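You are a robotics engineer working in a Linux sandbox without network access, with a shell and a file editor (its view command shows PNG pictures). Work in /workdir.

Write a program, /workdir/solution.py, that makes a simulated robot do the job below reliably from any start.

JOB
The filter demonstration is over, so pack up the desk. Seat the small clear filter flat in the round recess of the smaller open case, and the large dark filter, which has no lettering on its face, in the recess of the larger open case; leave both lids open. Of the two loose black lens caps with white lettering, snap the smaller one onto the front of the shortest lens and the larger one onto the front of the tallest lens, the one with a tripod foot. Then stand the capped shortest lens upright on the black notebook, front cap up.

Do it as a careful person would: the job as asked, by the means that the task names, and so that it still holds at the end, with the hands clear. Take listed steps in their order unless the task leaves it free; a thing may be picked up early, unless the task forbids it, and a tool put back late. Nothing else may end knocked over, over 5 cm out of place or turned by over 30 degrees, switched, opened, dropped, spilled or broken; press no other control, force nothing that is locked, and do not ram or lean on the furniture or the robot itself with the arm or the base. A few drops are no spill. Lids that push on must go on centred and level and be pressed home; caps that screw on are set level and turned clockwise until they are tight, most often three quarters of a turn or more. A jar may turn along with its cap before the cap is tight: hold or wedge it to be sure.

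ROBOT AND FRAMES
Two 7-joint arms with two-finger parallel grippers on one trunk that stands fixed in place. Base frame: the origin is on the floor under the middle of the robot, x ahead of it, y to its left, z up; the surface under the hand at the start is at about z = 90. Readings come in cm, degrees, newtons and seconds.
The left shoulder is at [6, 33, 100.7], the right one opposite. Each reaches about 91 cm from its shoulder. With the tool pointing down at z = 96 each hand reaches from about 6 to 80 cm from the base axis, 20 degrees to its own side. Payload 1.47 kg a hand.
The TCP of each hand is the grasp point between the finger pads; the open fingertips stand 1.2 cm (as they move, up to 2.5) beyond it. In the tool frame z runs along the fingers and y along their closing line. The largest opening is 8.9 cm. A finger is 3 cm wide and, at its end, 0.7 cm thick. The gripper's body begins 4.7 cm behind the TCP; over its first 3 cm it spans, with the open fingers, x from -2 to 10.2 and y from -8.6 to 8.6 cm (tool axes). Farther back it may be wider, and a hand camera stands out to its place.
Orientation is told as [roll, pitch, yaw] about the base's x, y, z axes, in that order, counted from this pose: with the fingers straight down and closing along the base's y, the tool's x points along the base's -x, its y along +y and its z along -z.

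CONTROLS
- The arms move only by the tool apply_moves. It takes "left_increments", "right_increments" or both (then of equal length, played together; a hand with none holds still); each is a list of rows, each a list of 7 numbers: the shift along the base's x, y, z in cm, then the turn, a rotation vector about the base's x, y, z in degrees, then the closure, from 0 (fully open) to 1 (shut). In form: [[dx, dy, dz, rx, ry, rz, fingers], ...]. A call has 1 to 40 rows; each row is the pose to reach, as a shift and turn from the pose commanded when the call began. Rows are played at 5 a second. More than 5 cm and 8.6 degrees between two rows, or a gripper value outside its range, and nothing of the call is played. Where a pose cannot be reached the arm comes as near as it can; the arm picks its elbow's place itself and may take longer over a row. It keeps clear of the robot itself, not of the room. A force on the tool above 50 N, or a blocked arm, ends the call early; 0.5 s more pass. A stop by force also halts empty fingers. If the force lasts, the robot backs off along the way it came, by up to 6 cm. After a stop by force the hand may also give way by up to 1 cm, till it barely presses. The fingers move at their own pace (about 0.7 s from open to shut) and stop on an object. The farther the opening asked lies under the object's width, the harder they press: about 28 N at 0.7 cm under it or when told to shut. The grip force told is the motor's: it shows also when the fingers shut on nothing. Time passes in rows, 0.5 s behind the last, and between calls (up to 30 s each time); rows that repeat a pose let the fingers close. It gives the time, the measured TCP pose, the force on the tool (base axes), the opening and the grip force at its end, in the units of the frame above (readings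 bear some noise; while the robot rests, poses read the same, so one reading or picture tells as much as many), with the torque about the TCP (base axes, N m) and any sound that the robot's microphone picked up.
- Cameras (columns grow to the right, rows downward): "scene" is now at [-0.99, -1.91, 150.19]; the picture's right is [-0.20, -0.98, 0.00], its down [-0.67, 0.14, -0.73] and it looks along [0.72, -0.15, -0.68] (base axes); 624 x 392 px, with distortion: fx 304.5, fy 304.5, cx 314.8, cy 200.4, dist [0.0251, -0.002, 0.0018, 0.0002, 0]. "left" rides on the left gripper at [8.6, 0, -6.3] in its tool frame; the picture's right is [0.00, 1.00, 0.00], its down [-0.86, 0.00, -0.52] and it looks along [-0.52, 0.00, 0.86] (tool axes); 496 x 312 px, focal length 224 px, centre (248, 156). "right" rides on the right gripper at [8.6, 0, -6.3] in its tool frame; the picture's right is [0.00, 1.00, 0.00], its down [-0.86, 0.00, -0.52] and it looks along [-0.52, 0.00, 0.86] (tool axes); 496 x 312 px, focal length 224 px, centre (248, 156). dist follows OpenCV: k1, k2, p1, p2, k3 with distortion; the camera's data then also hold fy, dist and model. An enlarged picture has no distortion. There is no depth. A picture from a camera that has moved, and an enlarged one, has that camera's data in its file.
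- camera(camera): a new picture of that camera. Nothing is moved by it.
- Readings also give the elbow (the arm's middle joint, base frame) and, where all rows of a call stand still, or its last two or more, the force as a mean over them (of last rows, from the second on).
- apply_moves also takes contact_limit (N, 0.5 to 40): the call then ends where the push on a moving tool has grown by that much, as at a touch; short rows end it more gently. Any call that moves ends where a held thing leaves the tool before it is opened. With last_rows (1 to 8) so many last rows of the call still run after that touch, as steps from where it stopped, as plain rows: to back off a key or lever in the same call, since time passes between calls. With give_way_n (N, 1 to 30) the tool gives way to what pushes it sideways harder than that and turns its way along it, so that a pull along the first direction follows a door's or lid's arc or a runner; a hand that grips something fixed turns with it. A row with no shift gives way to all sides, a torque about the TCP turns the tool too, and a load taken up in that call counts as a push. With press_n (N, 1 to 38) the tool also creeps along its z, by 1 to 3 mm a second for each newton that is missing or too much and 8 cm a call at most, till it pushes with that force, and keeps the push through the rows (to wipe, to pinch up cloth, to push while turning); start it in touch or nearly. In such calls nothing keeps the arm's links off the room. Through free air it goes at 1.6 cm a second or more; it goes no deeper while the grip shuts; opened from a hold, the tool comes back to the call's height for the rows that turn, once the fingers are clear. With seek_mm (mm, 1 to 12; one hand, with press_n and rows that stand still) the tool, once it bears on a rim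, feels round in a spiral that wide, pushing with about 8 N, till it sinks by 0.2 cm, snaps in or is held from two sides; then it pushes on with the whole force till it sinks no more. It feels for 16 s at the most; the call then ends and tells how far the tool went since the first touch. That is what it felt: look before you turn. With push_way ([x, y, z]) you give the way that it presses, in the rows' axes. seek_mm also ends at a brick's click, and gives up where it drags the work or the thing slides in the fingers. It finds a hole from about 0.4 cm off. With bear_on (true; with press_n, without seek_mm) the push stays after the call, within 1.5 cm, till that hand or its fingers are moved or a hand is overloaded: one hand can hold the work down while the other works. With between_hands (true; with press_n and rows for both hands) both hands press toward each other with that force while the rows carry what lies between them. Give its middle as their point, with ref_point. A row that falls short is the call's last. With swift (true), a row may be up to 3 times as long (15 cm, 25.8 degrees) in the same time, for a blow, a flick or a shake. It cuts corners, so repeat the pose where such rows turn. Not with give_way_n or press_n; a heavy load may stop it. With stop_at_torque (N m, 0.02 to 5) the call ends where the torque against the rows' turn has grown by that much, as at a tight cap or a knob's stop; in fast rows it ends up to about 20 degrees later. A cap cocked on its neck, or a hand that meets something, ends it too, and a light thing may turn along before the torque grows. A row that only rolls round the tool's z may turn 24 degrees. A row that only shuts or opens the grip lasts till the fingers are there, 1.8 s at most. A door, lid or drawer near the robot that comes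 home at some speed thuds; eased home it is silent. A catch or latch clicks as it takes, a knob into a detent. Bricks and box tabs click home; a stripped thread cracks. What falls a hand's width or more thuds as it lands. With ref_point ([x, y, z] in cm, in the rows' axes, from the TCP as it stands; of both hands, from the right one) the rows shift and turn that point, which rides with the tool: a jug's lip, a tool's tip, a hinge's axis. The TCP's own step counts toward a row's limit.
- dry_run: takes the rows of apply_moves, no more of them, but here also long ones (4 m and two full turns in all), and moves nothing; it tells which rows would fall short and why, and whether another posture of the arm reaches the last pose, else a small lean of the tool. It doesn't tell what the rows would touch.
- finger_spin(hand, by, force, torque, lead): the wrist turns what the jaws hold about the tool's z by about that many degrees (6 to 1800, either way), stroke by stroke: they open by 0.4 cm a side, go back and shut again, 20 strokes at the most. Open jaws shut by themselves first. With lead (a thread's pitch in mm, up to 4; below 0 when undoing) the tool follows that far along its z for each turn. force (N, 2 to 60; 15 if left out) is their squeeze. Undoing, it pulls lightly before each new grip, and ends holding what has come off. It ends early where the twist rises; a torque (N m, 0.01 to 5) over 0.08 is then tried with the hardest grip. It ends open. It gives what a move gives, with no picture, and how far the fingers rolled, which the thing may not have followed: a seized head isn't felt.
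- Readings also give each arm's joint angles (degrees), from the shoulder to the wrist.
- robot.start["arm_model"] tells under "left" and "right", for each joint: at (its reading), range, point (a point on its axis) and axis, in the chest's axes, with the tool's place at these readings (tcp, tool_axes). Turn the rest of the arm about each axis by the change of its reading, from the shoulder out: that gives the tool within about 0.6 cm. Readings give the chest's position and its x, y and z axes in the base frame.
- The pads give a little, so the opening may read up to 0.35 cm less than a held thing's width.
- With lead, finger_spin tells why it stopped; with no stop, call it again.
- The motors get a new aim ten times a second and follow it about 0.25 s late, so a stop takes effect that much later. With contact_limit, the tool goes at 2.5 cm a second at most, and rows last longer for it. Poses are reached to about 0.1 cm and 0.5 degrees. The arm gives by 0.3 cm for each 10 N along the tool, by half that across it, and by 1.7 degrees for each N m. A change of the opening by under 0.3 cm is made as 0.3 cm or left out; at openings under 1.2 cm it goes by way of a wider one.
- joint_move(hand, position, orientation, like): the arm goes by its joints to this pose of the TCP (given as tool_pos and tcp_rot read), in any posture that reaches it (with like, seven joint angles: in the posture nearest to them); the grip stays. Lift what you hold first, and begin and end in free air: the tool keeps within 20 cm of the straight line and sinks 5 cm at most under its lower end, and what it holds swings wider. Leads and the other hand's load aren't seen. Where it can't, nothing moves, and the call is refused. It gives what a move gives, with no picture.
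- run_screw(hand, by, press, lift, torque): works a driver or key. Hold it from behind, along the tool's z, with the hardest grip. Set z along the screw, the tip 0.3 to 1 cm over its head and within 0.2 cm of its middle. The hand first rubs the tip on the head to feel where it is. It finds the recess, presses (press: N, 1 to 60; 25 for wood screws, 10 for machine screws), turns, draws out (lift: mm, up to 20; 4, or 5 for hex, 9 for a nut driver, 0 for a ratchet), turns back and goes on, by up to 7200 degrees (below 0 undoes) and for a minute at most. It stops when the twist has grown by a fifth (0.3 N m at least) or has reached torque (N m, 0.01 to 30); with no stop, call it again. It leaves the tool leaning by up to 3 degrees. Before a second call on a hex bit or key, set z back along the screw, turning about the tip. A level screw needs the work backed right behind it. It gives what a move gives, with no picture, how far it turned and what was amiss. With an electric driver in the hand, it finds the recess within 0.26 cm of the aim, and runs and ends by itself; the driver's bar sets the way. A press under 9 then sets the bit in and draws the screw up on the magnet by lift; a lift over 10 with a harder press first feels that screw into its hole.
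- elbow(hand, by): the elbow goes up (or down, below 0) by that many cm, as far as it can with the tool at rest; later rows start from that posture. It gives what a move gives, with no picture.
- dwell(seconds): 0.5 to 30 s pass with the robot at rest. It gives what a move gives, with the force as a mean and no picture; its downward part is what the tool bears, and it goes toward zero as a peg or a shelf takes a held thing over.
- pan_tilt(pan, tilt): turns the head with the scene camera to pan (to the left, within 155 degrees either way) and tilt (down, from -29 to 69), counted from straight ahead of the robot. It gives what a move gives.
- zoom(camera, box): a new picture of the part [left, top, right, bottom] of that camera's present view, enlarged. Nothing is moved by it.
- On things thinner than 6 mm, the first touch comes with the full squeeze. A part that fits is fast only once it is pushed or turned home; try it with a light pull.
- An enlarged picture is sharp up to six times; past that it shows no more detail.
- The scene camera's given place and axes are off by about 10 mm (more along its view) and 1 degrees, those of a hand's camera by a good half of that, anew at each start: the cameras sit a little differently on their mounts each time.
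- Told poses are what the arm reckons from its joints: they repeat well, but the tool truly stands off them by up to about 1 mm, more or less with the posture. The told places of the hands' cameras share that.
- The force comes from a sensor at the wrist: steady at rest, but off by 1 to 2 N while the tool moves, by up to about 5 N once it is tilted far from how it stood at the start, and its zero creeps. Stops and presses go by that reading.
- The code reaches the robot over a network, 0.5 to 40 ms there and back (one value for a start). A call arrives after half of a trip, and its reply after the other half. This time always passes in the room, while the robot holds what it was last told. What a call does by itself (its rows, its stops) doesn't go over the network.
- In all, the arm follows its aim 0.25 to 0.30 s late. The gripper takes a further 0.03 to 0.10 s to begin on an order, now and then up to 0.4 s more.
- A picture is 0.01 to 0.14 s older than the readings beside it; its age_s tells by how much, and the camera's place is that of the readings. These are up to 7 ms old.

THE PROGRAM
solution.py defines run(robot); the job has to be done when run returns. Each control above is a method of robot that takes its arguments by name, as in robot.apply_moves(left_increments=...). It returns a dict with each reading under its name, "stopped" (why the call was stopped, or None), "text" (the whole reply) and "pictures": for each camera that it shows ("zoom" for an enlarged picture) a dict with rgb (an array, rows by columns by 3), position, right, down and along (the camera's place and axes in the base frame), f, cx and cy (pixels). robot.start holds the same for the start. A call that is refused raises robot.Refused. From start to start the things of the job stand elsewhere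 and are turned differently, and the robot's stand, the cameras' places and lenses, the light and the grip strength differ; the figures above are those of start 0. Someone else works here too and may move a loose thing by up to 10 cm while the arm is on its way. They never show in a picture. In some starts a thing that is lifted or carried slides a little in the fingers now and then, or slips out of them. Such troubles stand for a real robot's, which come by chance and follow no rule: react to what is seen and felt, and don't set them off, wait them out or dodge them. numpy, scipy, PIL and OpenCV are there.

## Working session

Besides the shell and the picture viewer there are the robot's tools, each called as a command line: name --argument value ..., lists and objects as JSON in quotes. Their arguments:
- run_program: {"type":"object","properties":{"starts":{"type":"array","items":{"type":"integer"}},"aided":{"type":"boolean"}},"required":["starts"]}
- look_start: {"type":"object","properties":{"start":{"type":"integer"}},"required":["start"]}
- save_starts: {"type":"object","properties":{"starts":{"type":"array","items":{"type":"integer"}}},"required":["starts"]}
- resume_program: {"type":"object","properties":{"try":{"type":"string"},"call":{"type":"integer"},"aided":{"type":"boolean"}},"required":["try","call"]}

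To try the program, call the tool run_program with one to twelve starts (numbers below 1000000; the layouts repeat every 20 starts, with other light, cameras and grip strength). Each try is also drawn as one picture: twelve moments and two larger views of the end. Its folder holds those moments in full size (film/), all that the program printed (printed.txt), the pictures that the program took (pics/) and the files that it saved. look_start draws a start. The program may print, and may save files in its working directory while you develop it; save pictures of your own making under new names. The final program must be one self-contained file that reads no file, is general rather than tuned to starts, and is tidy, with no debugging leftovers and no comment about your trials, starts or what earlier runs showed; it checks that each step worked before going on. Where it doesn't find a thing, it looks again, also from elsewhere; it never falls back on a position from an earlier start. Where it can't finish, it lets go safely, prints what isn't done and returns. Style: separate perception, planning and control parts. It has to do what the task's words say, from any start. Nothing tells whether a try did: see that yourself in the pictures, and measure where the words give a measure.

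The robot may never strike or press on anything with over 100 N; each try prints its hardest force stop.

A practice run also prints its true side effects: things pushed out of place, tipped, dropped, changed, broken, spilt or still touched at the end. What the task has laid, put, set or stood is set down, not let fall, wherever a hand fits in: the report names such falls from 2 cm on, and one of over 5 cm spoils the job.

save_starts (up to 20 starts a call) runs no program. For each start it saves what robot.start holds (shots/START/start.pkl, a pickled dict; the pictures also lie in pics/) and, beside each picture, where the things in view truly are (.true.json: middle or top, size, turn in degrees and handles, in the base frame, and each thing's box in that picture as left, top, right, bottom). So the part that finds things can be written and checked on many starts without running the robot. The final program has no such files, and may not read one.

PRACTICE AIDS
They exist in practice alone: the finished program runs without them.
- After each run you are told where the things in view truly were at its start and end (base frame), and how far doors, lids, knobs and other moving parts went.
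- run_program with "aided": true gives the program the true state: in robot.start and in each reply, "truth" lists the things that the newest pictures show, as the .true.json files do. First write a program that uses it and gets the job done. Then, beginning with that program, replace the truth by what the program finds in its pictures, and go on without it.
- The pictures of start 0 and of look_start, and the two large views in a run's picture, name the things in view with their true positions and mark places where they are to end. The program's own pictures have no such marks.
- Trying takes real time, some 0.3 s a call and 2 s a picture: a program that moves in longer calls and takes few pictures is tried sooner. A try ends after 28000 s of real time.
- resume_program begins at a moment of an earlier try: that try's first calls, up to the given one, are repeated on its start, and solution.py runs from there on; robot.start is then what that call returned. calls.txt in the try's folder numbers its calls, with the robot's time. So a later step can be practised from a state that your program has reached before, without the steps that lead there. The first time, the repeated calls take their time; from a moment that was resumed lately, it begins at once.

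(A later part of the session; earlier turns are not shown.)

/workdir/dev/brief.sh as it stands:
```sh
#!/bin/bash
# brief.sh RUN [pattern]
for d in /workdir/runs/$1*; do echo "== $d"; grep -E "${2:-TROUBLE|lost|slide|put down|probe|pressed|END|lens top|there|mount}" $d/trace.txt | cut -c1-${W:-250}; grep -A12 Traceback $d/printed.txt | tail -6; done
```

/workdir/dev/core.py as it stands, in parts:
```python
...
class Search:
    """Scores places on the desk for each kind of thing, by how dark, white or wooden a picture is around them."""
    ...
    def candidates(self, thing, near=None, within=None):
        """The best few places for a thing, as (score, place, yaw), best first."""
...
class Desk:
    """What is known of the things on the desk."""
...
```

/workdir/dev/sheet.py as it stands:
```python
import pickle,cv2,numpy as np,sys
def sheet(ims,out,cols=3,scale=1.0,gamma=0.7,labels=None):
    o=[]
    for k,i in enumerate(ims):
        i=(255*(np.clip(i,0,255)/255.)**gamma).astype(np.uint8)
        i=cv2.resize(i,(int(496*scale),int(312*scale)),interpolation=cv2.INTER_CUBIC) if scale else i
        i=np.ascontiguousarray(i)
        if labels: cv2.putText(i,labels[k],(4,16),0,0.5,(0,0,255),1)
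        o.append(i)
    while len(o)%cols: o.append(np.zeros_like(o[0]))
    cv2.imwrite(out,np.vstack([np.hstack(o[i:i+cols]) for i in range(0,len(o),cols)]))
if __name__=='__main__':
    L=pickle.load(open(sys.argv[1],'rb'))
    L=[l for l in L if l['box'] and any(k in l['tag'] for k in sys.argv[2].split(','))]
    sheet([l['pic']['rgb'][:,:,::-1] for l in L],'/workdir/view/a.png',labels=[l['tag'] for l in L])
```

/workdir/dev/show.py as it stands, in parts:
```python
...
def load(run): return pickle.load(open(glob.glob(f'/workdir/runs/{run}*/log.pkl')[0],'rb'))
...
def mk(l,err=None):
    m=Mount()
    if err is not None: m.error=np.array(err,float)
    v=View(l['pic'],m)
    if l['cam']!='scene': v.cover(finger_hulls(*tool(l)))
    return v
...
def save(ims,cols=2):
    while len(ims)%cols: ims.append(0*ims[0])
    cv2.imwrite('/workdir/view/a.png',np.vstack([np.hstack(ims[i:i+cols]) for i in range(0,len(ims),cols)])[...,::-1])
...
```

run_program --starts '[50,52,53,55,56,59]' --aided true

```text
start 50: the program ran to its end; ended at 983 s after 669 calls; force stops 0; side effects: none; picture: runs/024_start50/film.png
truly, at the start (base frame, cm): 58mm UV filter middle [33.0, 0.8, 90.3], turned -57.0 degrees; 58mm UV filter case top [57.1, 13.2, 90.3], turned -34.0 degrees; 77mm polarizing filter middle [34.0, -8.0, 90.2], turned -90.0 degrees; 77mm polarizing filter case top [49.0, -8.0, 90.3], turned 90.0 degrees; standard prime lens middle [43.0, -21.0, 93.6], turned -90.0 degrees; telephoto zoom lens middle [47.0, 20.0, 101.5], turned -90.0 degrees; standard prime rear cap middle [43.0, -21.0, 90.7], turned -90.0 degrees; notebook middle [46.9, -39.2, 90.6], turned 168.0 degrees; telephoto lens focus ring middle [47.0, 20.0, 107.3], turned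 to 0.0 degrees (shut 0.0, open 110.0); telephoto lens zoom ring middle [47.0, 20.0, 102.5], turned to 0.0 degrees (shut 0.0, open 80.0); tripod collar middle [47.0, 18.6, 97.2], turned to 0.0 degrees (shut 0.0, open 90.0); telephoto zoom front cap middle [33.0, 20.0, 90.4], turned -90.0 degrees; telephoto zoom rear cap middle [47.0, 20.0, 90.7], turned -90.0 degrees; standard lens focus ring middle [43.0, -21.0, 94.9], turned to 0.0 degrees (shut 0.0, open 110.0); 58mm UV filter case lid middle [52.7, 6.6, 90.5], turned to 175.0 degrees (shut 0.0, open 175.0); 77mm polarizer ring middle [34.0, -8.0, 90.6], turned to -0.0 degrees (shut 0.0, open 360.0)
truly, at the end (base frame, cm): 58mm UV filter middle [60.0, 13.0, 90.7], turned 13.0 degrees; 58mm UV filter case top [60.1, 13.1, 90.3], turned -34.0 degrees; 77mm polarizing filter middle [49.1, -8.0, 90.5], turned -102.0 degrees; 77mm polarizing filter case top [49.1, -8.0, 90.3], turned 90.0 degrees; standard prime lens middle [47.1, -38.6, 94.9], turned -85.0 degrees; telephoto zoom lens middle [47.1, 19.9, 101.5], turned -90.0 degrees; standard prime rear cap middle [47.1, -38.6, 92.0], turned -85.0 degrees; notebook middle [46.9, -39.2, 90.6], turned 168.0 degrees
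truly, parts that move: telephoto lens focus ring turns from 0 (shut) to 110 (open) degrees: 0 at the start, 0 to 0 on the way, 0 at the end; telephoto lens zoom ring turns from 0 (shut) to 80 (open) degrees: 0 at the start, 0 to 0 on the way, 0 at the end; tripod collar turns from 0 (shut) to 90 (open) degrees: 0 at the start, 0 to 0 on the way, 0 at the end; standard lens focus ring turns from 0 (shut) to 110 (open) degrees: 0 at the start, 0 to 0 on the way, 0 at the end; 58mm UV filter case lid turns from 0 (shut) to 175 (open) degrees: 175 at the start, 175 to 175 on the way, 175 at the end; 77mm polarizer ring turns from 0 (shut) to 360 (open) degrees: -0 at the start, -0.9 to -0 on the way, -0.9 at the end; wide lens focus ring turns from 0 (shut) to 110 (open) degrees: 0 at the start, 0 to 0 on the way, 0 at the end; 77mm polarizing filter case lid turns from 0 (shut) to 175 (open) degrees: 175 at the start, 175 to 175 on the way, 175 at the end
cpu 24 pics 109

start 52: the program ran to its end; ended at 1779 s after 1198 calls; force stops 0; side effects: tele focus was changed; picture: runs/024_start52/film.png
truly, at the start (base frame, cm): 58mm UV filter middle [48.7, -1.8, 90.3], turned -75.0 degrees; 58mm UV filter case top [42.2, 7.9, 90.3], turned 84.0 degrees; 77mm polarizing filter middle [49.0, -8.0, 90.6], turned -90.0 degrees; 77mm polarizing filter case top [64.0, -8.0, 90.3], turned 90.0 degrees; standard prime lens middle [58.0, -21.0, 93.6], turned -90.0 degrees; telephoto zoom lens middle [62.0, 20.0, 101.5], turned -90.0 degrees; standard prime rear cap middle [58.0, -21.0, 90.7], turned -90.0 degrees; notebook middle [62.0, -38.0, 90.6], turned -90.0 degrees; telephoto lens focus ring middle [62.0, 20.0, 107.3], turned to 0.0 degrees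 (shut 0.0, open 110.0); 58mm UV filter case middle [42.2, 7.9, 90.4], turned 84.0 degrees; telephoto lens zoom ring middle [62.0, 20.0, 102.5], turned to 0.0 degrees (shut 0.0, open 80.0); 58mm UV filter case lid middle [50.0, 7.1, 90.5], turned to 175.0 degrees (shut 0.0, open 175.0); telephoto zoom front cap middle [48.0, 20.0, 90.4], turned -90.0 degrees; 77mm polarizer ring middle [49.0, -8.0, 91.0], turned to 0.0 degrees (shut 0.0, open 360.0); standard prime front cap middle [47.0, -24.0, 90.4], turned -90.0 degrees
truly, at the end (base frame, cm): 58mm UV filter middle [42.2, 7.9, 90.7], turned -72.0 degrees; 58mm UV filter case top [42.2, 7.9, 90.3], turned 84.0 degrees; 77mm polarizing filter middle [64.0, -8.0, 90.5], turned -88.0 degrees; 77mm polarizing filter case top [64.0, -8.0, 90.3], turned 90.0 degrees; standard prime lens middle [48.2, -3.2, 93.6], turned -34.0 degrees; telephoto zoom lens middle [62.0, 20.0, 101.5], turned -90.0 degrees; standard prime rear cap middle [48.2, -3.2, 90.7], turned -34.0 degrees; notebook middle [62.0, -38.0, 90.6], turned -90.0 degrees
truly, parts that move: telephoto lens focus ring turns from 0 (shut) to 110 (open) degrees: 0 at the start, 0 to 38.2 on the way, 38.2 at the end; telephoto lens zoom ring turns from 0 (shut) to 80 (open) degrees: 0 at the start, 0 to 0 on the way, 0 at the end; 58mm UV filter case lid turns from 0 (shut) to 175 (open) degrees: 175 at the start, 175 to 175 on the way, 175 at the end; 77mm polarizer ring turns from 0 (shut) to 360 (open) degrees: 0 at the start, -1.3 to 0 on the way, -0.9 at the end; tripod collar turns from 0 (shut) to 90 (open) degrees: 0 at the start, 0 to 0 on the way, 0 at the end; standard lens focus ring turns from 0 (shut) to 110 (open) degrees: 0 at the start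, 0 to 0 on the way, 0 at the end; 77mm polarizing filter case lid turns from 0 (shut) to 175 (open) degrees: 175 at the start, 175 to 175 on the way, 175 at the end; 58mm neutral density filter case lid turns from 0 (shut) to 175 (open) degrees: -0 at the start, -0 to -0 on the way, -0 at the end
Not done: putting the large cap on the tall lens; not found: tall lens.
Not done: putting the short lens on the notebook; the notebook has been moved.
cpu 42 pics 270

start 53: the program ran to its end; ended at 925 s after 592 calls; force stops 0; side effects: none; picture: runs/024_start53/film.png
truly, at the start (base frame, cm): 58mm UV filter middle [36.7, 8.2, 90.3], turned 56.0 degrees; 58mm UV filter case top [55.4, 24.2, 90.3], turned -98.0 degrees; 77mm polarizing filter middle [39.2, 6.9, 90.9], turned -90.0 degrees; 77mm polarizing filter case top [54.0, 7.0, 90.3], turned 90.0 degrees; standard prime lens middle [48.0, -6.0, 93.6], turned -90.0 degrees; telephoto zoom lens middle [52.0, 35.0, 101.5], turned -90.0 degrees; standard prime rear cap middle [48.0, -6.0, 90.7], turned -90.0 degrees; notebook middle [52.4, -24.1, 90.6], turned 17.0 degrees; telephoto lens focus ring middle [52.0, 35.0, 107.3], turned to 0.0 degrees (shut 0.0, open 110.0); telephoto lens zoom ring middle [52.0, 35.0, 102.5], turned to 0.0 degrees (shut 0.0, open 80.0); tripod collar middle [52.0, 33.6, 97.2], turned to 0.0 degrees (shut 0.0, open 90.0); 58mm UV filter case lid middle [47.6, 25.3, 90.5], turned to 175.0 degrees (shut 0.0, open 175.0); standard lens focus ring middle [48.0, -6.0, 94.9], turned to 0.0 degrees (shut 0.0, open 110.0); telephoto zoom front cap middle [38.0, 35.0, 90.4], turned -90.0 degrees; telephoto zoom rear cap middle [52.0, 35.0, 90.7], turned -90.0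 degrees; 77mm polarizer ring middle [39.2, 6.9, 91.3], turned to -0.0 degrees (shut 0.0, open 360.0)
truly, at the end (base frame, cm): 58mm UV filter middle [57.0, 20.3, 90.7], turned 82.0 degrees; 58mm UV filter case top [57.1, 20.3, 90.3], turned -99.0 degrees; 77mm polarizing filter middle [54.3, 7.0, 90.5], turned -64.0 degrees; 77mm polarizing filter case top [54.2, 7.0, 90.3], turned 90.0 degrees; standard prime lens middle [48.5, -6.2, 93.6], turned -91.0 degrees; telephoto zoom lens middle [52.1, 34.9, 101.5], turned -90.0 degrees; standard prime rear cap middle [48.5, -6.2, 90.7], turned -91.0 degrees; notebook middle [52.4, -24.1, 90.6], turned 17.0 degrees
truly, parts that move: telephoto lens focus ring turns from 0 (shut) to 110 (open) degrees: 0 at the start, 0 to 0 on the way, 0 at the end; telephoto lens zoom ring turns from 0 (shut) to 80 (open) degrees: 0 at the start, 0 to 0 on the way, 0 at the end; tripod collar turns from 0 (shut) to 90 (open) degrees: 0 at the start, 0 to 0 on the way, 0 at the end; 58mm UV filter case lid turns from 0 (shut) to 175 (open) degrees: 175 at the start, 175 to 175 on the way, 175 at the end; standard lens focus ring turns from 0 (shut) to 110 (open) degrees: 0 at the start, 0 to 0 on the way, 0 at the end; 77mm polarizer ring turns from 0 (shut) to 360 (open) degrees: -0 at the start, -0.9 to -0 on the way, -0.9 at the end; 77mm polarizing filter case lid turns from 0 (shut) to 175 (open) degrees: 175 at the start, 175 to 175 on the way, 175 at the end; 58mm neutral density filter case lid turns from 0 (shut) to 175 (open) degrees: -0 at the start, -0 to -0 on the way, -0 at the end
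Not done: putting the small cap on the short lens; the small cap is not in sight.
Not done: putting the short lens on the notebook; not begun.
cpu 22 pics 126

start 55: the program ran to its end; ended at 788 s after 537 calls; force stops 0; side effects: none; picture: runs/024_start55/film.png
truly, at the start (base frame, cm): 58mm UV filter middle [35.6, 24.3, 90.3], turned 82.0 degrees; 58mm UV filter case top [36.3, 14.8, 90.7], turned -10.0 degrees; 77mm polarizing filter middle [33.9, 6.9, 90.9], turned -90.0 degrees; 77mm polarizing filter case top [49.0, 7.0, 90.3], turned 90.0 degrees; standard prime lens middle [43.0, -6.0, 93.6], turned -90.0 degrees; telephoto zoom lens middle [47.0, 35.0, 101.5], turned -90.0 degrees; standard prime rear cap middle [43.0, -6.0, 90.7], turned -90.0 degrees; notebook middle [45.2, -24.5, 90.6], turned 84.0 degrees; telephoto lens focus ring middle [47.0, 35.0, 107.3], turned to 0.0 degrees (shut 0.0, open 110.0); standard lens focus ring middle [43.0, -6.0, 94.9], turned to 0.0 degrees (shut 0.0, open 110.0); telephoto lens zoom ring middle [47.0, 35.0, 102.5], turned to 0.0 degrees (shut 0.0, open 80.0); standard prime front cap middle [32.0, -9.0, 90.4], turned -90.0 degrees; tripod collar middle [47.0, 33.6, 97.2], turned to 0.0 degrees (shut 0.0, open 90.0); 77mm polarizer ring middle [34.0, 6.9, 91.3], turned to -0.0 degrees (shut 0.0, open 360.0); 58mm UV filter case lid middle [34.9, 7.0, 90.2], turned to 175.0 degrees (shut 0.0, open 175.0); 58mm UV filter case middle [36.3, 14.8, 90.7], turned -10.0 degrees
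truly, at the end (base frame, cm): 58mm UV filter middle [36.5, 13.8, 90.7], turned 37.0 degrees; 58mm UV filter case top [36.5, 13.8, 90.3], turned -9.0 degrees; 77mm polarizing filter middle [49.1, 7.0, 90.5], turned -96.0 degrees; 77mm polarizing filter case top [49.1, 7.0, 90.3], turned 90.0 degrees; standard prime lens middle [45.5, -24.3, 94.9], turned -94.0 degrees; telephoto zoom lens middle [47.1, 35.0, 101.5], turned -90.0 degrees; standard prime rear cap middle [45.5, -24.3, 92.0], turned -94.0 degrees; notebook middle [45.2, -24.5, 90.6], turned 84.0 degrees
truly, parts that move: telephoto lens focus ring turns from 0 (shut) to 110 (open) degrees: 0 at the start, 0 to 0 on the way, 0 at the end; standard lens focus ring turns from 0 (shut) to 110 (open) degrees: 0 at the start, 0 to 0 on the way, 0 at the end; telephoto lens zoom ring turns from 0 (shut) to 80 (open) degrees: 0 at the start, 0 to 0 on the way, 0 at the end; tripod collar turns from 0 (shut) to 90 (open) degrees: 0 at the start, 0 to 0 on the way, 0 at the end; 77mm polarizer ring turns from 0 (shut) to 360 (open) degrees: -0 at the start, -3.5 to 5.2 on the way, -3.5 at the end; 58mm UV filter case lid turns from 0 (shut) to 175 (open) degrees: 175 at the start, 175 to 175 on the way, 175 at the end; 77mm polarizing filter case lid turns from 0 (shut) to 175 (open) degrees: 175 at the start, 175 to 175 on the way, 175 at the end; 58mm neutral density filter case lid turns from 0 (shut) to 175 (open) degrees: -0 at the start, -0 to -0 on the way, -0 at the end
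cpu 13 pics 91

start 56: the program ran to its end; ended at 1060 s after 669 calls; force stops 0; side effects: none; picture: runs/024_start56/film.png
truly, at the start (base frame, cm): 58mm UV filter middle [36.8, -8.5, 90.3], turned 44.0 degrees; 58mm UV filter case top [62.5, 3.0, 90.7], turned -16.0 degrees; 77mm polarizing filter middle [39.2, -8.0, 90.9], turned -89.0 degrees; 77mm polarizing filter case top [54.0, -8.1, 90.9], turned 90.0 degrees; standard prime lens middle [48.0, -21.0, 93.6], turned -90.0 degrees; telephoto zoom lens middle [52.0, 20.0, 101.5], turned -90.0 degrees; standard prime rear cap middle [48.0, -21.0, 90.7], turned -90.0 degrees; notebook middle [52.0, -38.0, 90.6], turned -90.0 degrees; telephoto lens focus ring middle [52.0, 20.0, 107.3], turned to 0.0 degrees (shut 0.0, open 110.0); telephoto lens zoom ring middle [52.0, 20.0, 102.5], turned to 0.0 degrees (shut 0.0, open 80.0); tripod collar middle [52.0, 18.6, 97.2], turned to 0.0 degrees (shut 0.0, open 90.0); telephoto zoom front cap middle [38.0, 20.0, 90.4], turned -90.0 degrees; standard lens focus ring middle [48.0, -21.0, 94.9], turned to 0.0 degrees (shut 0.0, open 110.0); 77mm polarizer ring middle [39.2, -8.0, 91.3], turned to 0.0 degrees (shut 0.0, open 360.0); standard prime front cap middle [37.0, -24.0, 90.4], turned -90.0 degrees; telephoto zoom rear cap middle [52.0, 20.0, 90.7], turned -90.0 degrees
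truly, at the end (base frame, cm): 58mm UV filter middle [64.0, 6.8, 90.7], turned 49.0 degrees; 58mm UV filter case top [63.9, 6.8, 90.3], turned -15.0 degrees; 77mm polarizing filter middle [55.9, -10.2, 90.5], turned -92.0 degrees; 77mm polarizing filter case top [55.9, -10.2, 90.3], turned 91.0 degrees; standard prime lens middle [52.1, -37.9, 94.9], turned -94.0 degrees; telephoto zoom lens middle [52.0, 19.9, 101.5], turned -90.0 degrees; standard prime rear cap middle [52.1, -37.9, 92.0], turned -94.0 degrees; notebook middle [52.0, -38.0, 90.6], turned -90.0 degrees
truly, parts that move: telephoto lens focus ring turns from 0 (shut) to 110 (open) degrees: 0 at the start, 0 to 0 on the way, 0 at the end; telephoto lens zoom ring turns from 0 (shut) to 80 (open) degrees: 0 at the start, 0 to 0 on the way, 0 at the end; tripod collar turns from 0 (shut) to 90 (open) degrees: 0 at the start, 0 to 0 on the way, 0 at the end; standard lens focus ring turns from 0 (shut) to 110 (open) degrees: 0 at the start, 0 to 0 on the way, 0 at the end; 77mm polarizer ring turns from 0 (shut) to 360 (open) degrees: 0 at the start, -0.3 to 0 on the way, -0.3 at the end; 58mm UV filter case lid turns from 0 (shut) to 175 (open) degrees: 175 at the start, 175 to 175 on the way, 175 at the end; 77mm polarizing filter case lid turns from 0 (shut) to 175 (open) degrees: 175 at the start, 175 to 175 on the way, 175 at the end; 58mm polarizing filter case lid turns from 0 (shut) to 175 (open) degrees: -0 at the start, -0 to -0 on the way, -0 at the end
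cpu 27 pics 113

start 59: the program ran to its end; ended at 1013 s after 668 calls; force stops 0; side effects: none; picture: runs/024_start59/film.png
truly, at the start (base frame, cm): 58mm UV filter middle [33.3, -1.3, 90.3], turned 156.0 degrees; 58mm UV filter case top [62.1, 4.4, 90.7], turned -55.0 degrees; 77mm polarizing filter middle [34.0, -8.0, 90.5], turned -90.0 degrees; 77mm polarizing filter case top [48.7, -8.4, 90.7], turned 92.0 degrees; standard prime lens middle [43.0, -21.0, 93.6], turned -90.0 degrees; telephoto zoom lens middle [47.0, 20.0, 101.5], turned -90.0 degrees; standard prime rear cap middle [43.0, -21.0, 90.7], turned -90.0 degrees; notebook middle [47.0, -38.0, 90.6], turned -90.0 degrees; telephoto lens focus ring middle [47.0, 20.0, 107.3], turned to 0.0 degrees (shut 0.0, open 110.0); telephoto lens zoom ring middle [47.0, 20.0, 102.5], turned to 0.0 degrees (shut 0.0, open 80.0); tripod collar middle [47.0, 18.6, 97.2], turned to 0.0 degrees (shut 0.0, open 90.0); telephoto zoom front cap middle [33.0, 20.0, 90.4], turned -90.0 degrees; standard lens focus ring middle [43.0, -21.0, 94.9], turned to 0.0 degrees (shut 0.0, open 110.0); 77mm polarizer ring middle [34.0, -8.0, 90.9], turned to 0.0 degrees (shut 0.0, open 360.0); standard prime front cap middle [32.0, -24.0, 90.4], turned -90.0 degrees; telephoto zoom rear cap middle [47.0, 20.0, 90.7], turned -90.0 degrees
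truly, at the end (base frame, cm): 58mm UV filter middle [63.6, 8.3, 90.7], turned -146.0 degrees; 58mm UV filter case top [63.6, 8.3, 90.3], turned -53.0 degrees; 77mm polarizing filter middle [48.7, -8.4, 90.5], turned -121.0 degrees; 77mm polarizing filter case top [48.8, -8.4, 90.3], turned 91.0 degrees; standard prime lens middle [47.2, -38.0, 94.9], turned -95.0 degrees; telephoto zoom lens middle [47.0, 19.9, 101.5], turned -90.0 degrees; standard prime rear cap middle [47.2, -38.0, 92.0], turned -95.0 degrees; notebook middle [47.0, -38.0, 90.6], turned -90.0 degrees
truly, parts that move: telephoto lens focus ring turns from 0 (shut) to 110 (open) degrees: 0 at the start, 0 to 0 on the way, 0 at the end; telephoto lens zoom ring turns from 0 (shut) to 80 (open) degrees: 0 at the start, 0 to 0 on the way, 0 at the end; tripod collar turns from 0 (shut) to 90 (open) degrees: 0 at the start, 0 to 0 on the way, 0 at the end; standard lens focus ring turns from 0 (shut) to 110 (open) degrees: 0 at the start, 0 to 0 on the way, 0 at the end; 77mm polarizer ring turns from 0 (shut) to 360 (open) degrees: 0 at the start, 0 to 0.3 on the way, 0.3 at the end; wide lens focus ring turns from 0 (shut) to 110 (open) degrees: 0 at the start, 0 to 0 on the way, 0 at the end; 58mm UV filter case lid turns from 0 (shut) to 175 (open) degrees: 175 at the start, 174.9 to 175 on the way, 175 at the end; 77mm polarizing filter case lid turns from 0 (shut) to 175 (open) degrees: 175 at the start, 175 to 175 on the way, 175 at the end
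cpu 20 pics 113
```

```bash
cd /workdir; W=250 dev/brief.sh 024 'TROUBLE|END|probe|pressed|fell|put down|slide'
```

```text
== /workdir/runs/024_start50
222s #33 slide small case [57.1 13.2 t0 z90.0 y-34.0] [3. 0. 0.] 1.15 left (merit 4.40 yaw 159 lean 15)
355s #47 TROUBLE the fingers missed the clear filter
474s #60 probe clear filter 0.41 0.70 -0.00
581s #70 probe dark filter 0.34 0.72 0.05
686s #80 pressed 32 False 0.42 [-0.    0.01 -0.02]
686s #80 TROUBLE the small cap did not snap on
701s #80 put down small cap [34.0 -34.1 t0 z90.0 y-121.0] [ 33.9 -34.1  90. ] -0.06
799s #90 pressed 17 True 0.15 [-0.03  0.03  0.03]
912s #100 pressed 20 True 0.25 [ 0.08  0.   -0.13]
END clear filter: [-0.1 -0.1  0.3] t0/0 z[90.3, 91.0] | dark filter: [0.  0.  0.1] t0/0 z[90.3, 90.8] | small cap: [0.  0.  2.9] t0/0 z[97.4, 98.2] | large cap: [ 0.   0.  10.8] t0/0 z[112.0, 112.7] | short lens: [0.2 0.6 4.3] t0/0 z[92.1, 97.6]
== /workdir/runs/024_start52
63s #13 TROUBLE not found: tall lens
122s #26 TROUBLE not found: tall lens
181s #39 TROUBLE not found: tall lens
239s #52 TROUBLE not found: tall lens
293s #65 TROUBLE not found: tall lens
349s #78 TROUBLE not found: tall lens
515s #105 TROUBLE the fingers missed the dark filter
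561s #110 put down dark filter [60.9 3.3 t0 z90.0 y-88.0] [60.8  3.3 90. ] -0.02
740s #129 probe clear filter 0.41 0.71 0.01
848s #139 probe dark filter 0.33 0.74 0.07
956s #149 pressed 20 True 0.18 [-0.14  0.05 -0.01]
1018s #162 TROUBLE not found: tall lens
1074s #175 TROUBLE not found: tall lens
1131s #188 TROUBLE not found: tall lens
1190s #201 TROUBLE not found: tall lens
1248s #214 TROUBLE not found: tall lens
1302s #227 TROUBLE not found: tall lens
1374s #234 TROUBLE the notebook has been moved
1391s #234 put down short lens [47.8 -14.9 t0 z90.8 y-83.0] [ 47.8 -14.9  90. ] -0.13
1458s #241 TROUBLE the notebook has been moved
1477s #241 put down short lens [53.8 -4.9 t0 z90.8 y-82.0] [53.8 -4.8 90. ] -0.10
1527s #248 TROUBLE the notebook has been moved
1544s #248 put down short lens [47.9 -14.9 t0 z90.8 y-33.0] [ 47.8 -14.9  90. ] -0.10
1613s #255 TROUBLE the notebook has been moved
1631s #255 put down short lens [48.0 -2.9 t0 z90.8 y-34.0] [47.9 -2.8 90. ] -0.10
1680s #262 TROUBLE the notebook has been moved
1700s #262 put down short lens [48.1 -15.0 t0 z90.8 y-32.0] [ 48.  -14.9  90. ] -0.10
1751s #269 TROUBLE the notebook has been moved
1769s #269 put down short lens [48.2 -3.2 t0 z90.8 y-34.0] [48.1 -3.1 90. ] -0.13
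END clear filter: [0.  0.  0.3] t0/0 z[90.3, 91.0] | dark filter: [0.  0.  0.1] t0/0 z[90.3, 90.8] | small cap: [0.  0.  2.9] t0/0 z[96.1, 96.9] | large cap: [-14.    0.  -11.1] t0/0 z[90.0, 90.8] | short lens: [-13.8  34.8   3. ] t0/0 z[90.8, 96.3]
== /workdir/runs/024_start53
211s #29 put down dark filter [37.4 18.8 t0 z90.0 y-87.0] [37.4 18.8 90.1] 0.06
264s #38 slide small case [55.4 24.2 t0 z90.0 y-98.0] [ 1.6 -3.9  0. ] 5.15 left (merit 2.77 yaw 120 lean 30)
428s #55 probe clear filter 0.36 0.69 0.04
527s #65 probe dark filter 0.34 0.72 0.04
596s #75 TROUBLE the right arm did not arrive: stopped in row 1 (right hand): the held thing left the tool; the commanded pose is now the measured one
596s #75 fell small cap [48.5 -6.2 t2 z96.1 y-88.0] [48.1 -6.  90.1] [48.  -6.1 99.1]
636s #83 TROUBLE the small cap is not in sight
679s #91 TROUBLE the small cap is not in sight
727s #99 TROUBLE the small cap is not in sight
767s #107 TROUBLE the small cap is not in sight
809s #115 TROUBLE the small cap is not in sight
917s #125 pressed 20 True 0.25 [ 0.08 -0.09 -0.06]
END clear filter: [-0.1  0.   0.3] t0/0 z[90.3, 91.0] | dark filter: [0.1 0.  0.1] t0/0 z[90.3, 90.8] | small cap: [0. 0. 3.] t0/0 z[96.2, 97.0] | large cap: [ 0.   0.  10.8] t0/0 z[112.0, 112.7] | short lens: [-3.9 17.9  3. ] t0/0 z[90.8, 96.3]
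== /workdir/runs/024_start55
201s #28 TROUBLE the fingers missed the dark filter
248s #33 put down dark filter [48.4 17.6 t0 z90.0 y-144.0] [48.3 17.8 90.1] -0.01
401s #52 probe clear filter 0.39 0.68 -0.00
511s #62 probe dark filter 0.36 0.75 0.05
611s #72 pressed 20 True 0.21 [ 0.13 -0.02  0.02]
712s #82 pressed 20 True 0.25 [-0.04 -0.   -0.03]
END clear filter: [0.  0.  0.3] t0/0 z[90.3, 91.0] | dark filter: [0.1 0.  0.1] t0/0 z[90.3, 90.8] | small cap: [0.  0.  2.9] t0/0 z[97.4, 98.2] | large cap: [ 0.   0.  10.8] t0/0 z[112.0, 112.7] | short lens: [0.3 0.2 4.3] t0/0 z[92.1, 97.6]
== /workdir/runs/024_start56
223s #33 put down dark filter [39.2 4.1 t0 z90.0 y-78.0] [39.2  3.9 90. ] 0.08
290s #42 slide small case [62.5 3.0 t5 z90.0 y-16.0] [1.6 3.9 0. ] 1.95 left (merit 4.10 yaw 152 lean 0)
363s #49 slide small case [64.1 6.8 t5 z90.0 y-16.0] [ 0.6 -1.4  0. ] 0.41 left (merit 4.11 yaw 156 lean 0)
425s #56 slide large case [56.1 -5.7 t5 z90.0 y90.0] [-0.  -4.2  0. ] 0.94 right (merit 4.33 yaw 208 lean 0)
494s #63 slide small case [64.6 5.4 t5 z90.0 y-15.0] [-0.6  1.4  0. ] 1.29 left (merit 4.07 yaw 155 lean 0)
641s #74 probe clear filter 0.14 0.46 0.03
763s #84 probe dark filter 0.31 0.69 0.04
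864s #94 pressed 20 True 0.42 [-0.01 -0.01 -0.1 ]
984s #104 pressed 20 True 0.18 [ 0.   -0.05 -0.07]
END clear filter: [0.1 0.  0.3] t1/0 z[90.3, 91.2] | dark filter: [0.1 0.  0.1] t0/0 z[90.3, 90.8] | small cap: [0.  0.  2.9] t0/0 z[97.4, 98.2] | large cap: [ 0.   0.  10.9] t0/0 z[112.0, 112.7] | short lens: [0.1 0.1 4.3] t0/0 z[92.1, 97.6]
== /workdir/runs/024_start59
234s #34 put down dark filter [42.1 2.0 t0 z90.0 y-127.0] [42.1  2.  89.9] 0.07
288s #43 slide small case [62.1 4.4 t5 z90.0 y-55.0] [1.6 3.9 0. ] 2.80 left (merit 4.13 yaw 153 lean 0)
484s #60 probe clear filter 0.36 0.76 0.11
493s #61 TROUBLE the clear filter did not lie flat in its recess
506s #61 put down clear filter [69.6 16.2 t0 z90.0 y-156.0] [69.6 16.2 89.9] -0.02
624s #74 probe clear filter 0.35 0.65 0.01
736s #84 probe dark filter 0.38 0.77 0.05
828s #94 pressed 20 True 0.20 [-0.02  0.02  0.07]
941s #104 pressed 20 True 0.25 [-0.02 -0.05 -0.11]
END clear filter: [-0.1  0.   0.3] t0/0 z[90.3, 91.0] | dark filter: [-0.1  0.   0.1] t0/0 z[90.3, 90.8] | small cap: [0.  0.  2.9] t0/0 z[97.4, 98.2] | large cap: [ 0.   0.  10.8] t0/0 z[112.0, 112.7] | short lens: [0.2 0.  4.3] t0/0 z[92.1, 97.6]
```

```bash
cd /workdir; cat > dev/t1.py <<'E'
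from show import *
L=load('024_start52')
sheet([L[i-1]['pic']['rgb'][...,::-1] for i in (1,2,3,4,9,233,234,232,231)],'/workdir/view/a.png',labels=[str(i) for i in (1,2,3,4,9,233,234,232,231)],cols=3)
t=Desk()['tall lens']
for i in (1,2,3,4,5,9):
    v=mk(L[i-1]); s=Search(v,90.)
    for sc,at,yaw in s.candidates(t)[:2]:
        f=fit(t.shape,[v],at,height=.5,reaches=(.9,.5,.3)); print(i,round(sc,2),at.round(1),f.at.round(1),round(f.seen,2),round(f.support,2))
E
cd dev; python3 t1.py; cd ..; grep -E "notebook" runs/024_start52/trace.txt | tail -8 | cut -c1-120
```

```text
2 0.97 [61.8 19.7 90. ] [62.  19.8 90.5] 0.76 0.93
2 0.31 [38.8 11.7 90. ] [38.2 12.5 89.9] 1.0 0.11
3 0.85 [62.  19.4 90. ] [61.8 19.9 90.4] 0.9 0.92
3 0.33 [62.4 14.6 90. ] [62.  16.6 90.1] 0.76 0.34
5 0.38 [40.3 53.4 90. ] [40.3 53.4 90. ] 0.0 0.0
9 1.0 [ 60.6 -38.   90. ] [ 60.2 -37.7  89.7] 1.0 0.24
9 0.73 [ 55.7 -37.3  90. ] [ 56.8 -37.7  89.6] 1.0 0.29
1613s #255 notebook there 0.00
1613s #255 TROUBLE the notebook has been moved
1640s #256 yaw notebook [62.0 -38.0 t0 z90.0 y-90.0] 59.58
1680s #262 notebook there 0.00
1680s #262 TROUBLE the notebook has been moved
1708s #263 yaw notebook [62.0 -38.0 t0 z90.0 y-90.0] 59.58
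1751s #269 notebook there 0.00
1751s #269 TROUBLE the notebook has been moved
```

View /workdir/view/a.png

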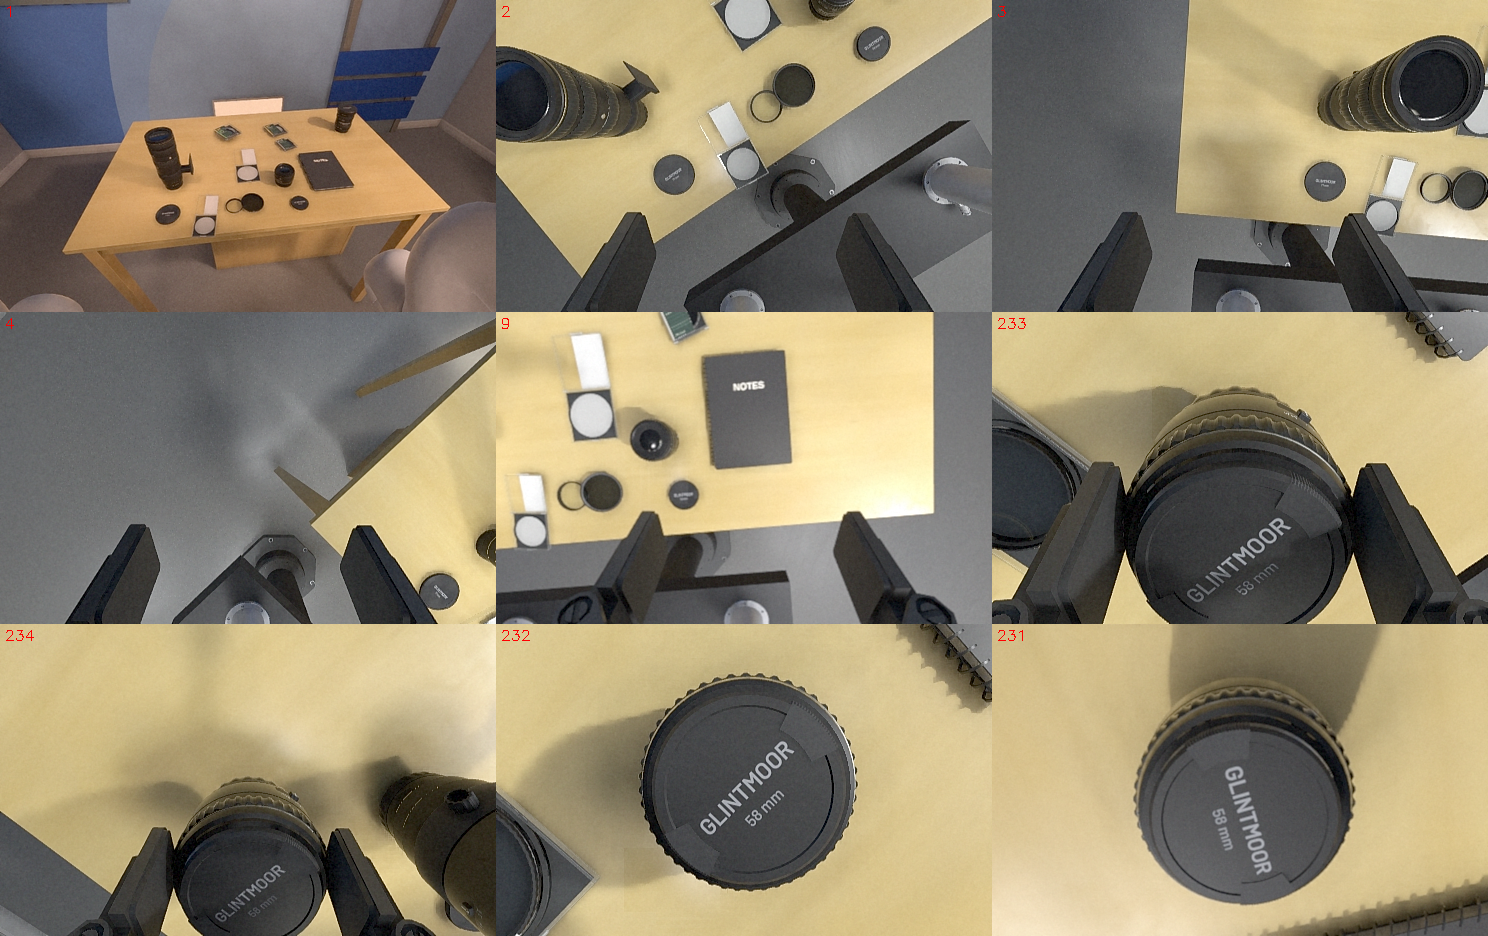

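```bash
cd /workdir; head -22 runs/024_start52/trace.txt | cut -c1-90; cat > dev/t1.py <<'E'
from show import *
L=load('024_start52'); ims=[]
for i in (1,2):
    v=mk(L[i-1]); s=Search(v,90.)
    d=np.nan_to_num(s.maps['dark'],nan=.5); ims.append(cv2.resize(np.dstack([d*255,np.nan_to_num(s.maps['white'])*255,s.desk*120]).astype(np.uint8),(624,392)))
    print([(round(a,2),b.round(1),round(c)) for a,b,c in s.candidates(Desk()['notebook'])])
v=mk(L[0]); print(v.size,[v.rgb[y-3:y+3,x-3:x+3].mean((0,1)).round() for x,y in ((450,240),(300,60),(80,100),(300,360),(30,300),(410,215),(205,190),(260,280))])
save(ims)
E
cd dev; python3 t1.py; ls; cat det3.py data.py | head -80; ls ../shots | tr '\n' ' '
```

```text
16s #2 seen notebook 0.65 [75.63 34.4  90.  ] 39 MOVED
16s #2 seen spare lens 0.89 [62.46 20.29 90.  ] 0 MOVED
16s #2 seen large case 1.00 [64.   -8.22 90.32] 0 MOVED
16s #2 seen small case 0.99 [42.15  7.95 90.32] 354 MOVED
16s #2 seen short lens 1.00 [48.71 -6.78 90.  ] 0 MOVED
16s #2 seen large cap 1.00 [48.08 20.13 90.  ] 0 MOVED
16s #2 seen dark filter 0.74 [ 58.34 -21.94  90.  ] 0 MOVED
16s #2 seen small cap 1.00 [ 46.78 -24.15  90.  ] 0 MOVED
16s #2 seen clear filter 1.00 [48.65 -1.81 90.  ] 0 MOVED
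20s #3 seen spare lens 0.60 [61.91 19.68 90.  ] 0 
20s #3 seen short lens 0.67 [49.08 -6.08 90.  ] 0 
20s #3 seen large cap 1.00 [47.78 19.92 90.  ] 0 
20s #3 seen clear filter 0.90 [48.39 -1.92 90.  ] 0 
27s #5 seen large cap 1.00 [47.79 19.56 90.  ] 0 
32s #6 seen small case 1.00 [42.    7.77 90.32] 354 
32s #6 seen short lens 0.66 [48.28 -6.21 90.  ] 0 
32s #6 seen large cap 1.00 [47.93 19.9  90.  ] 0 
32s #6 seen clear filter 1.00 [48.48 -1.98 90.  ] 0 
34s #7 seen small case 1.00 [42.38  7.95 90.32] 354 
34s #7 seen short lens 0.78 [46.45 -7.14 90.  ] 0 
34s #7 seen large cap 1.00 [48.33 20.17 90.  ] 0 
34s #7 seen clear filter 1.00 [48.89 -1.85 90.  ] 0 
[]
[(0.65, array([75.6, 34.4, 90. ]), 39), (0.38, array([66.7, 25.5, 90. ]), 62)]
(624, 388) [array([200., 135.,  69.], dtype=float32), array([95., 93., 98.], dtype=float32), array([43., 54., 88.], dtype=float32), array([89., 66., 54.], dtype=float32), array([45., 34., 31.], dtype=float32), array([48., 36., 32.], dtype=float32), array([32., 22., 17.], dtype=float32), array([147., 116., 101.], dtype=float32)]
__pycache__
aid.py
bench.py
brief.sh
build.sh
core.py
data.py
det.pkl
det.py
det2.py
det3.py
dims.py
dims2.py
dims3.py
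ed.py
exp.py
feas.py
final.py
kin0.py
montage.py
mount0.pkl
ortho.py
plan_all.py
runner.py
sheet.py
show.py
t1.py
trace_run.py
truth.pkl
xlib.py
from det2 import *
import core
def one(s):
    L=log(s); o,T=TT[s]; K=kin(s); D=Desk(); out=f'{s}:'
    def state():
        r=''
        for t in D.things:
            if t.name not in KEY: continue
            e=None if t.at is None else norm(flat(t.at-o[KEY[t.name]]['at']))
            if e is None: r+=f' -{t.name}'
            elif e>t.doubt+.5: r+=f' !{t.name}({e:.1f})'
            elif t.kind=='case' and abs(wrapped(t.yaw-o[KEY[t.name]]['yaw']+90))>6 or t.shape is TALL_LENS and abs(wrapped(t.yaw-o['tele']['yaw']))>7: r+=f' yaw {t.name} {t.yaw}'
        return r
    last=None
    for i,l in enumerate(L[:9]):
        if i in(1,2): continue
        v=mkview(l)
        if l['cam']=='scene': armcover(v,l,K)
        D.take_in(v,3.5 if l['cam']=='scene' else 1.5); r=state()
        if r!=last: out+=f' [{i}]{r}'
        last=r
    return out+('' if D['spare lens'].at is not None else ' (no spare)')
if __name__=='__main__': print('\n'.join(Pool(2).map(one,range(20,40))))
import sys; sys.path.insert(0,'/workdir/dev')
import pickle,glob,cv2,numpy as np
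from sheet import sheet
def log(s): return pickle.load(open(sorted(glob.glob(f'/workdir/runs/01[234]_start{s}/log.pkl'))[-1],'rb'))
from aid import *
def truth(s):
    T=log(s)[-1]['T']; o={}
    for k,n in NAMES.items():
        t=T[n]; o[k]=dict(at=np.array(t.get('top',t.get('centre')),float),yaw=t['yaw'],tilt=t.get('tilt',0),z=t.get('foot_top_z'))
    return o,T
def kin(s=0):
    st=pickle.load(open(f'/workdir/shots/{s%20}/start.pkl','rb')); return {k:Kinematics(st['arm_model'][k],st['chest position'],st['chest axes']) for k in('left','right')}
0 1 10 11 12 13 14 15 16 17 18 19 2 3 4 5 6 7 8 9 
```

View /workdir/view/a.png

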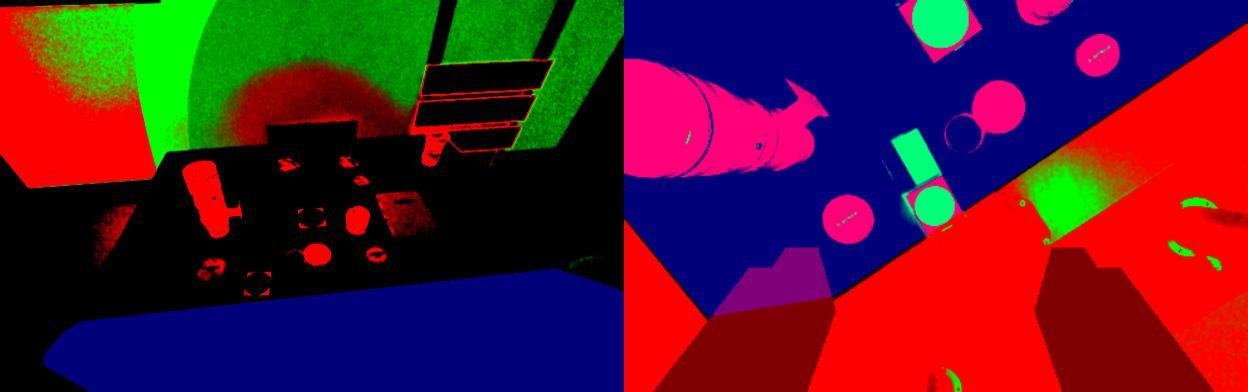

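```bash
cd /workdir; ls; wc -l src/*.py dev/*.py; cat dev/build.sh; cat dev/brief.sh; ls runs | tail -20
```

```text
dev
pics
runs
shots
solution.py
src
start0
view
   109 src/a_head.py
   207 src/b1_views.py
   452 src/b2_things.py
   445 src/c_plan.py
   168 src/d_control.py
   383 src/e_hand.py
   220 src/f_job.py
    38 dev/aid.py
    15 dev/bench.py
  2000 dev/core.py
    12 dev/data.py
    17 dev/det.py
    40 dev/det2.py
    23 dev/det3.py
    52 dev/dims.py
    31 dev/dims2.py
    26 dev/dims3.py
     5 dev/ed.py
    61 dev/exp.py
    23 dev/feas.py
  1968 dev/final.py
    10 dev/kin0.py
    14 dev/montage.py
    13 dev/ortho.py
    21 dev/plan_all.py
     3 dev/runner.py
    15 dev/sheet.py
    34 dev/show.py
     8 dev/t1.py
    51 dev/trace_run.py
    59 dev/xlib.py
  6523 total
#!/bin/bash
# dev/core.py keeps the trace lines; dev/final.py is the file without them
cd /workdir; python3 - <<'PY'
import glob,re
parts=[open(f).read().strip('\n') for f in sorted(glob.glob('src/*.py'))]
text='\n\n\n'.join(parts)+'\n'
open('dev/core.py','w').write(text+'\n\ndef note(*a, level=0):\n    NOTE[0](*a, level=level)\nNOTE=[lambda *a,level=0: None]\n')
open('dev/final.py','w').write(''.join(l for l in text.splitlines(True) if not re.match(r'\s*note\(',l)))
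PY
#!/bin/bash
# brief.sh RUN [pattern]
for d in /workdir/runs/$1*; do echo "== $d"; grep -E "${2:-TROUBLE|lost|slide|put down|probe|pressed|END|lens top|there|mount}" $d/trace.txt | cut -c1-${W:-250}; grep -A12 Traceback $d/printed.txt | tail -6; done
020_start21
020_start23
020_start31
021_start31
021_start42
021_start45
021_start46
021_start47
021_start49
022_start42
023_start42
023_start45
023_start46
023_start47
024_start50
024_start52
024_start53
024_start55
024_start56
024_start59
```

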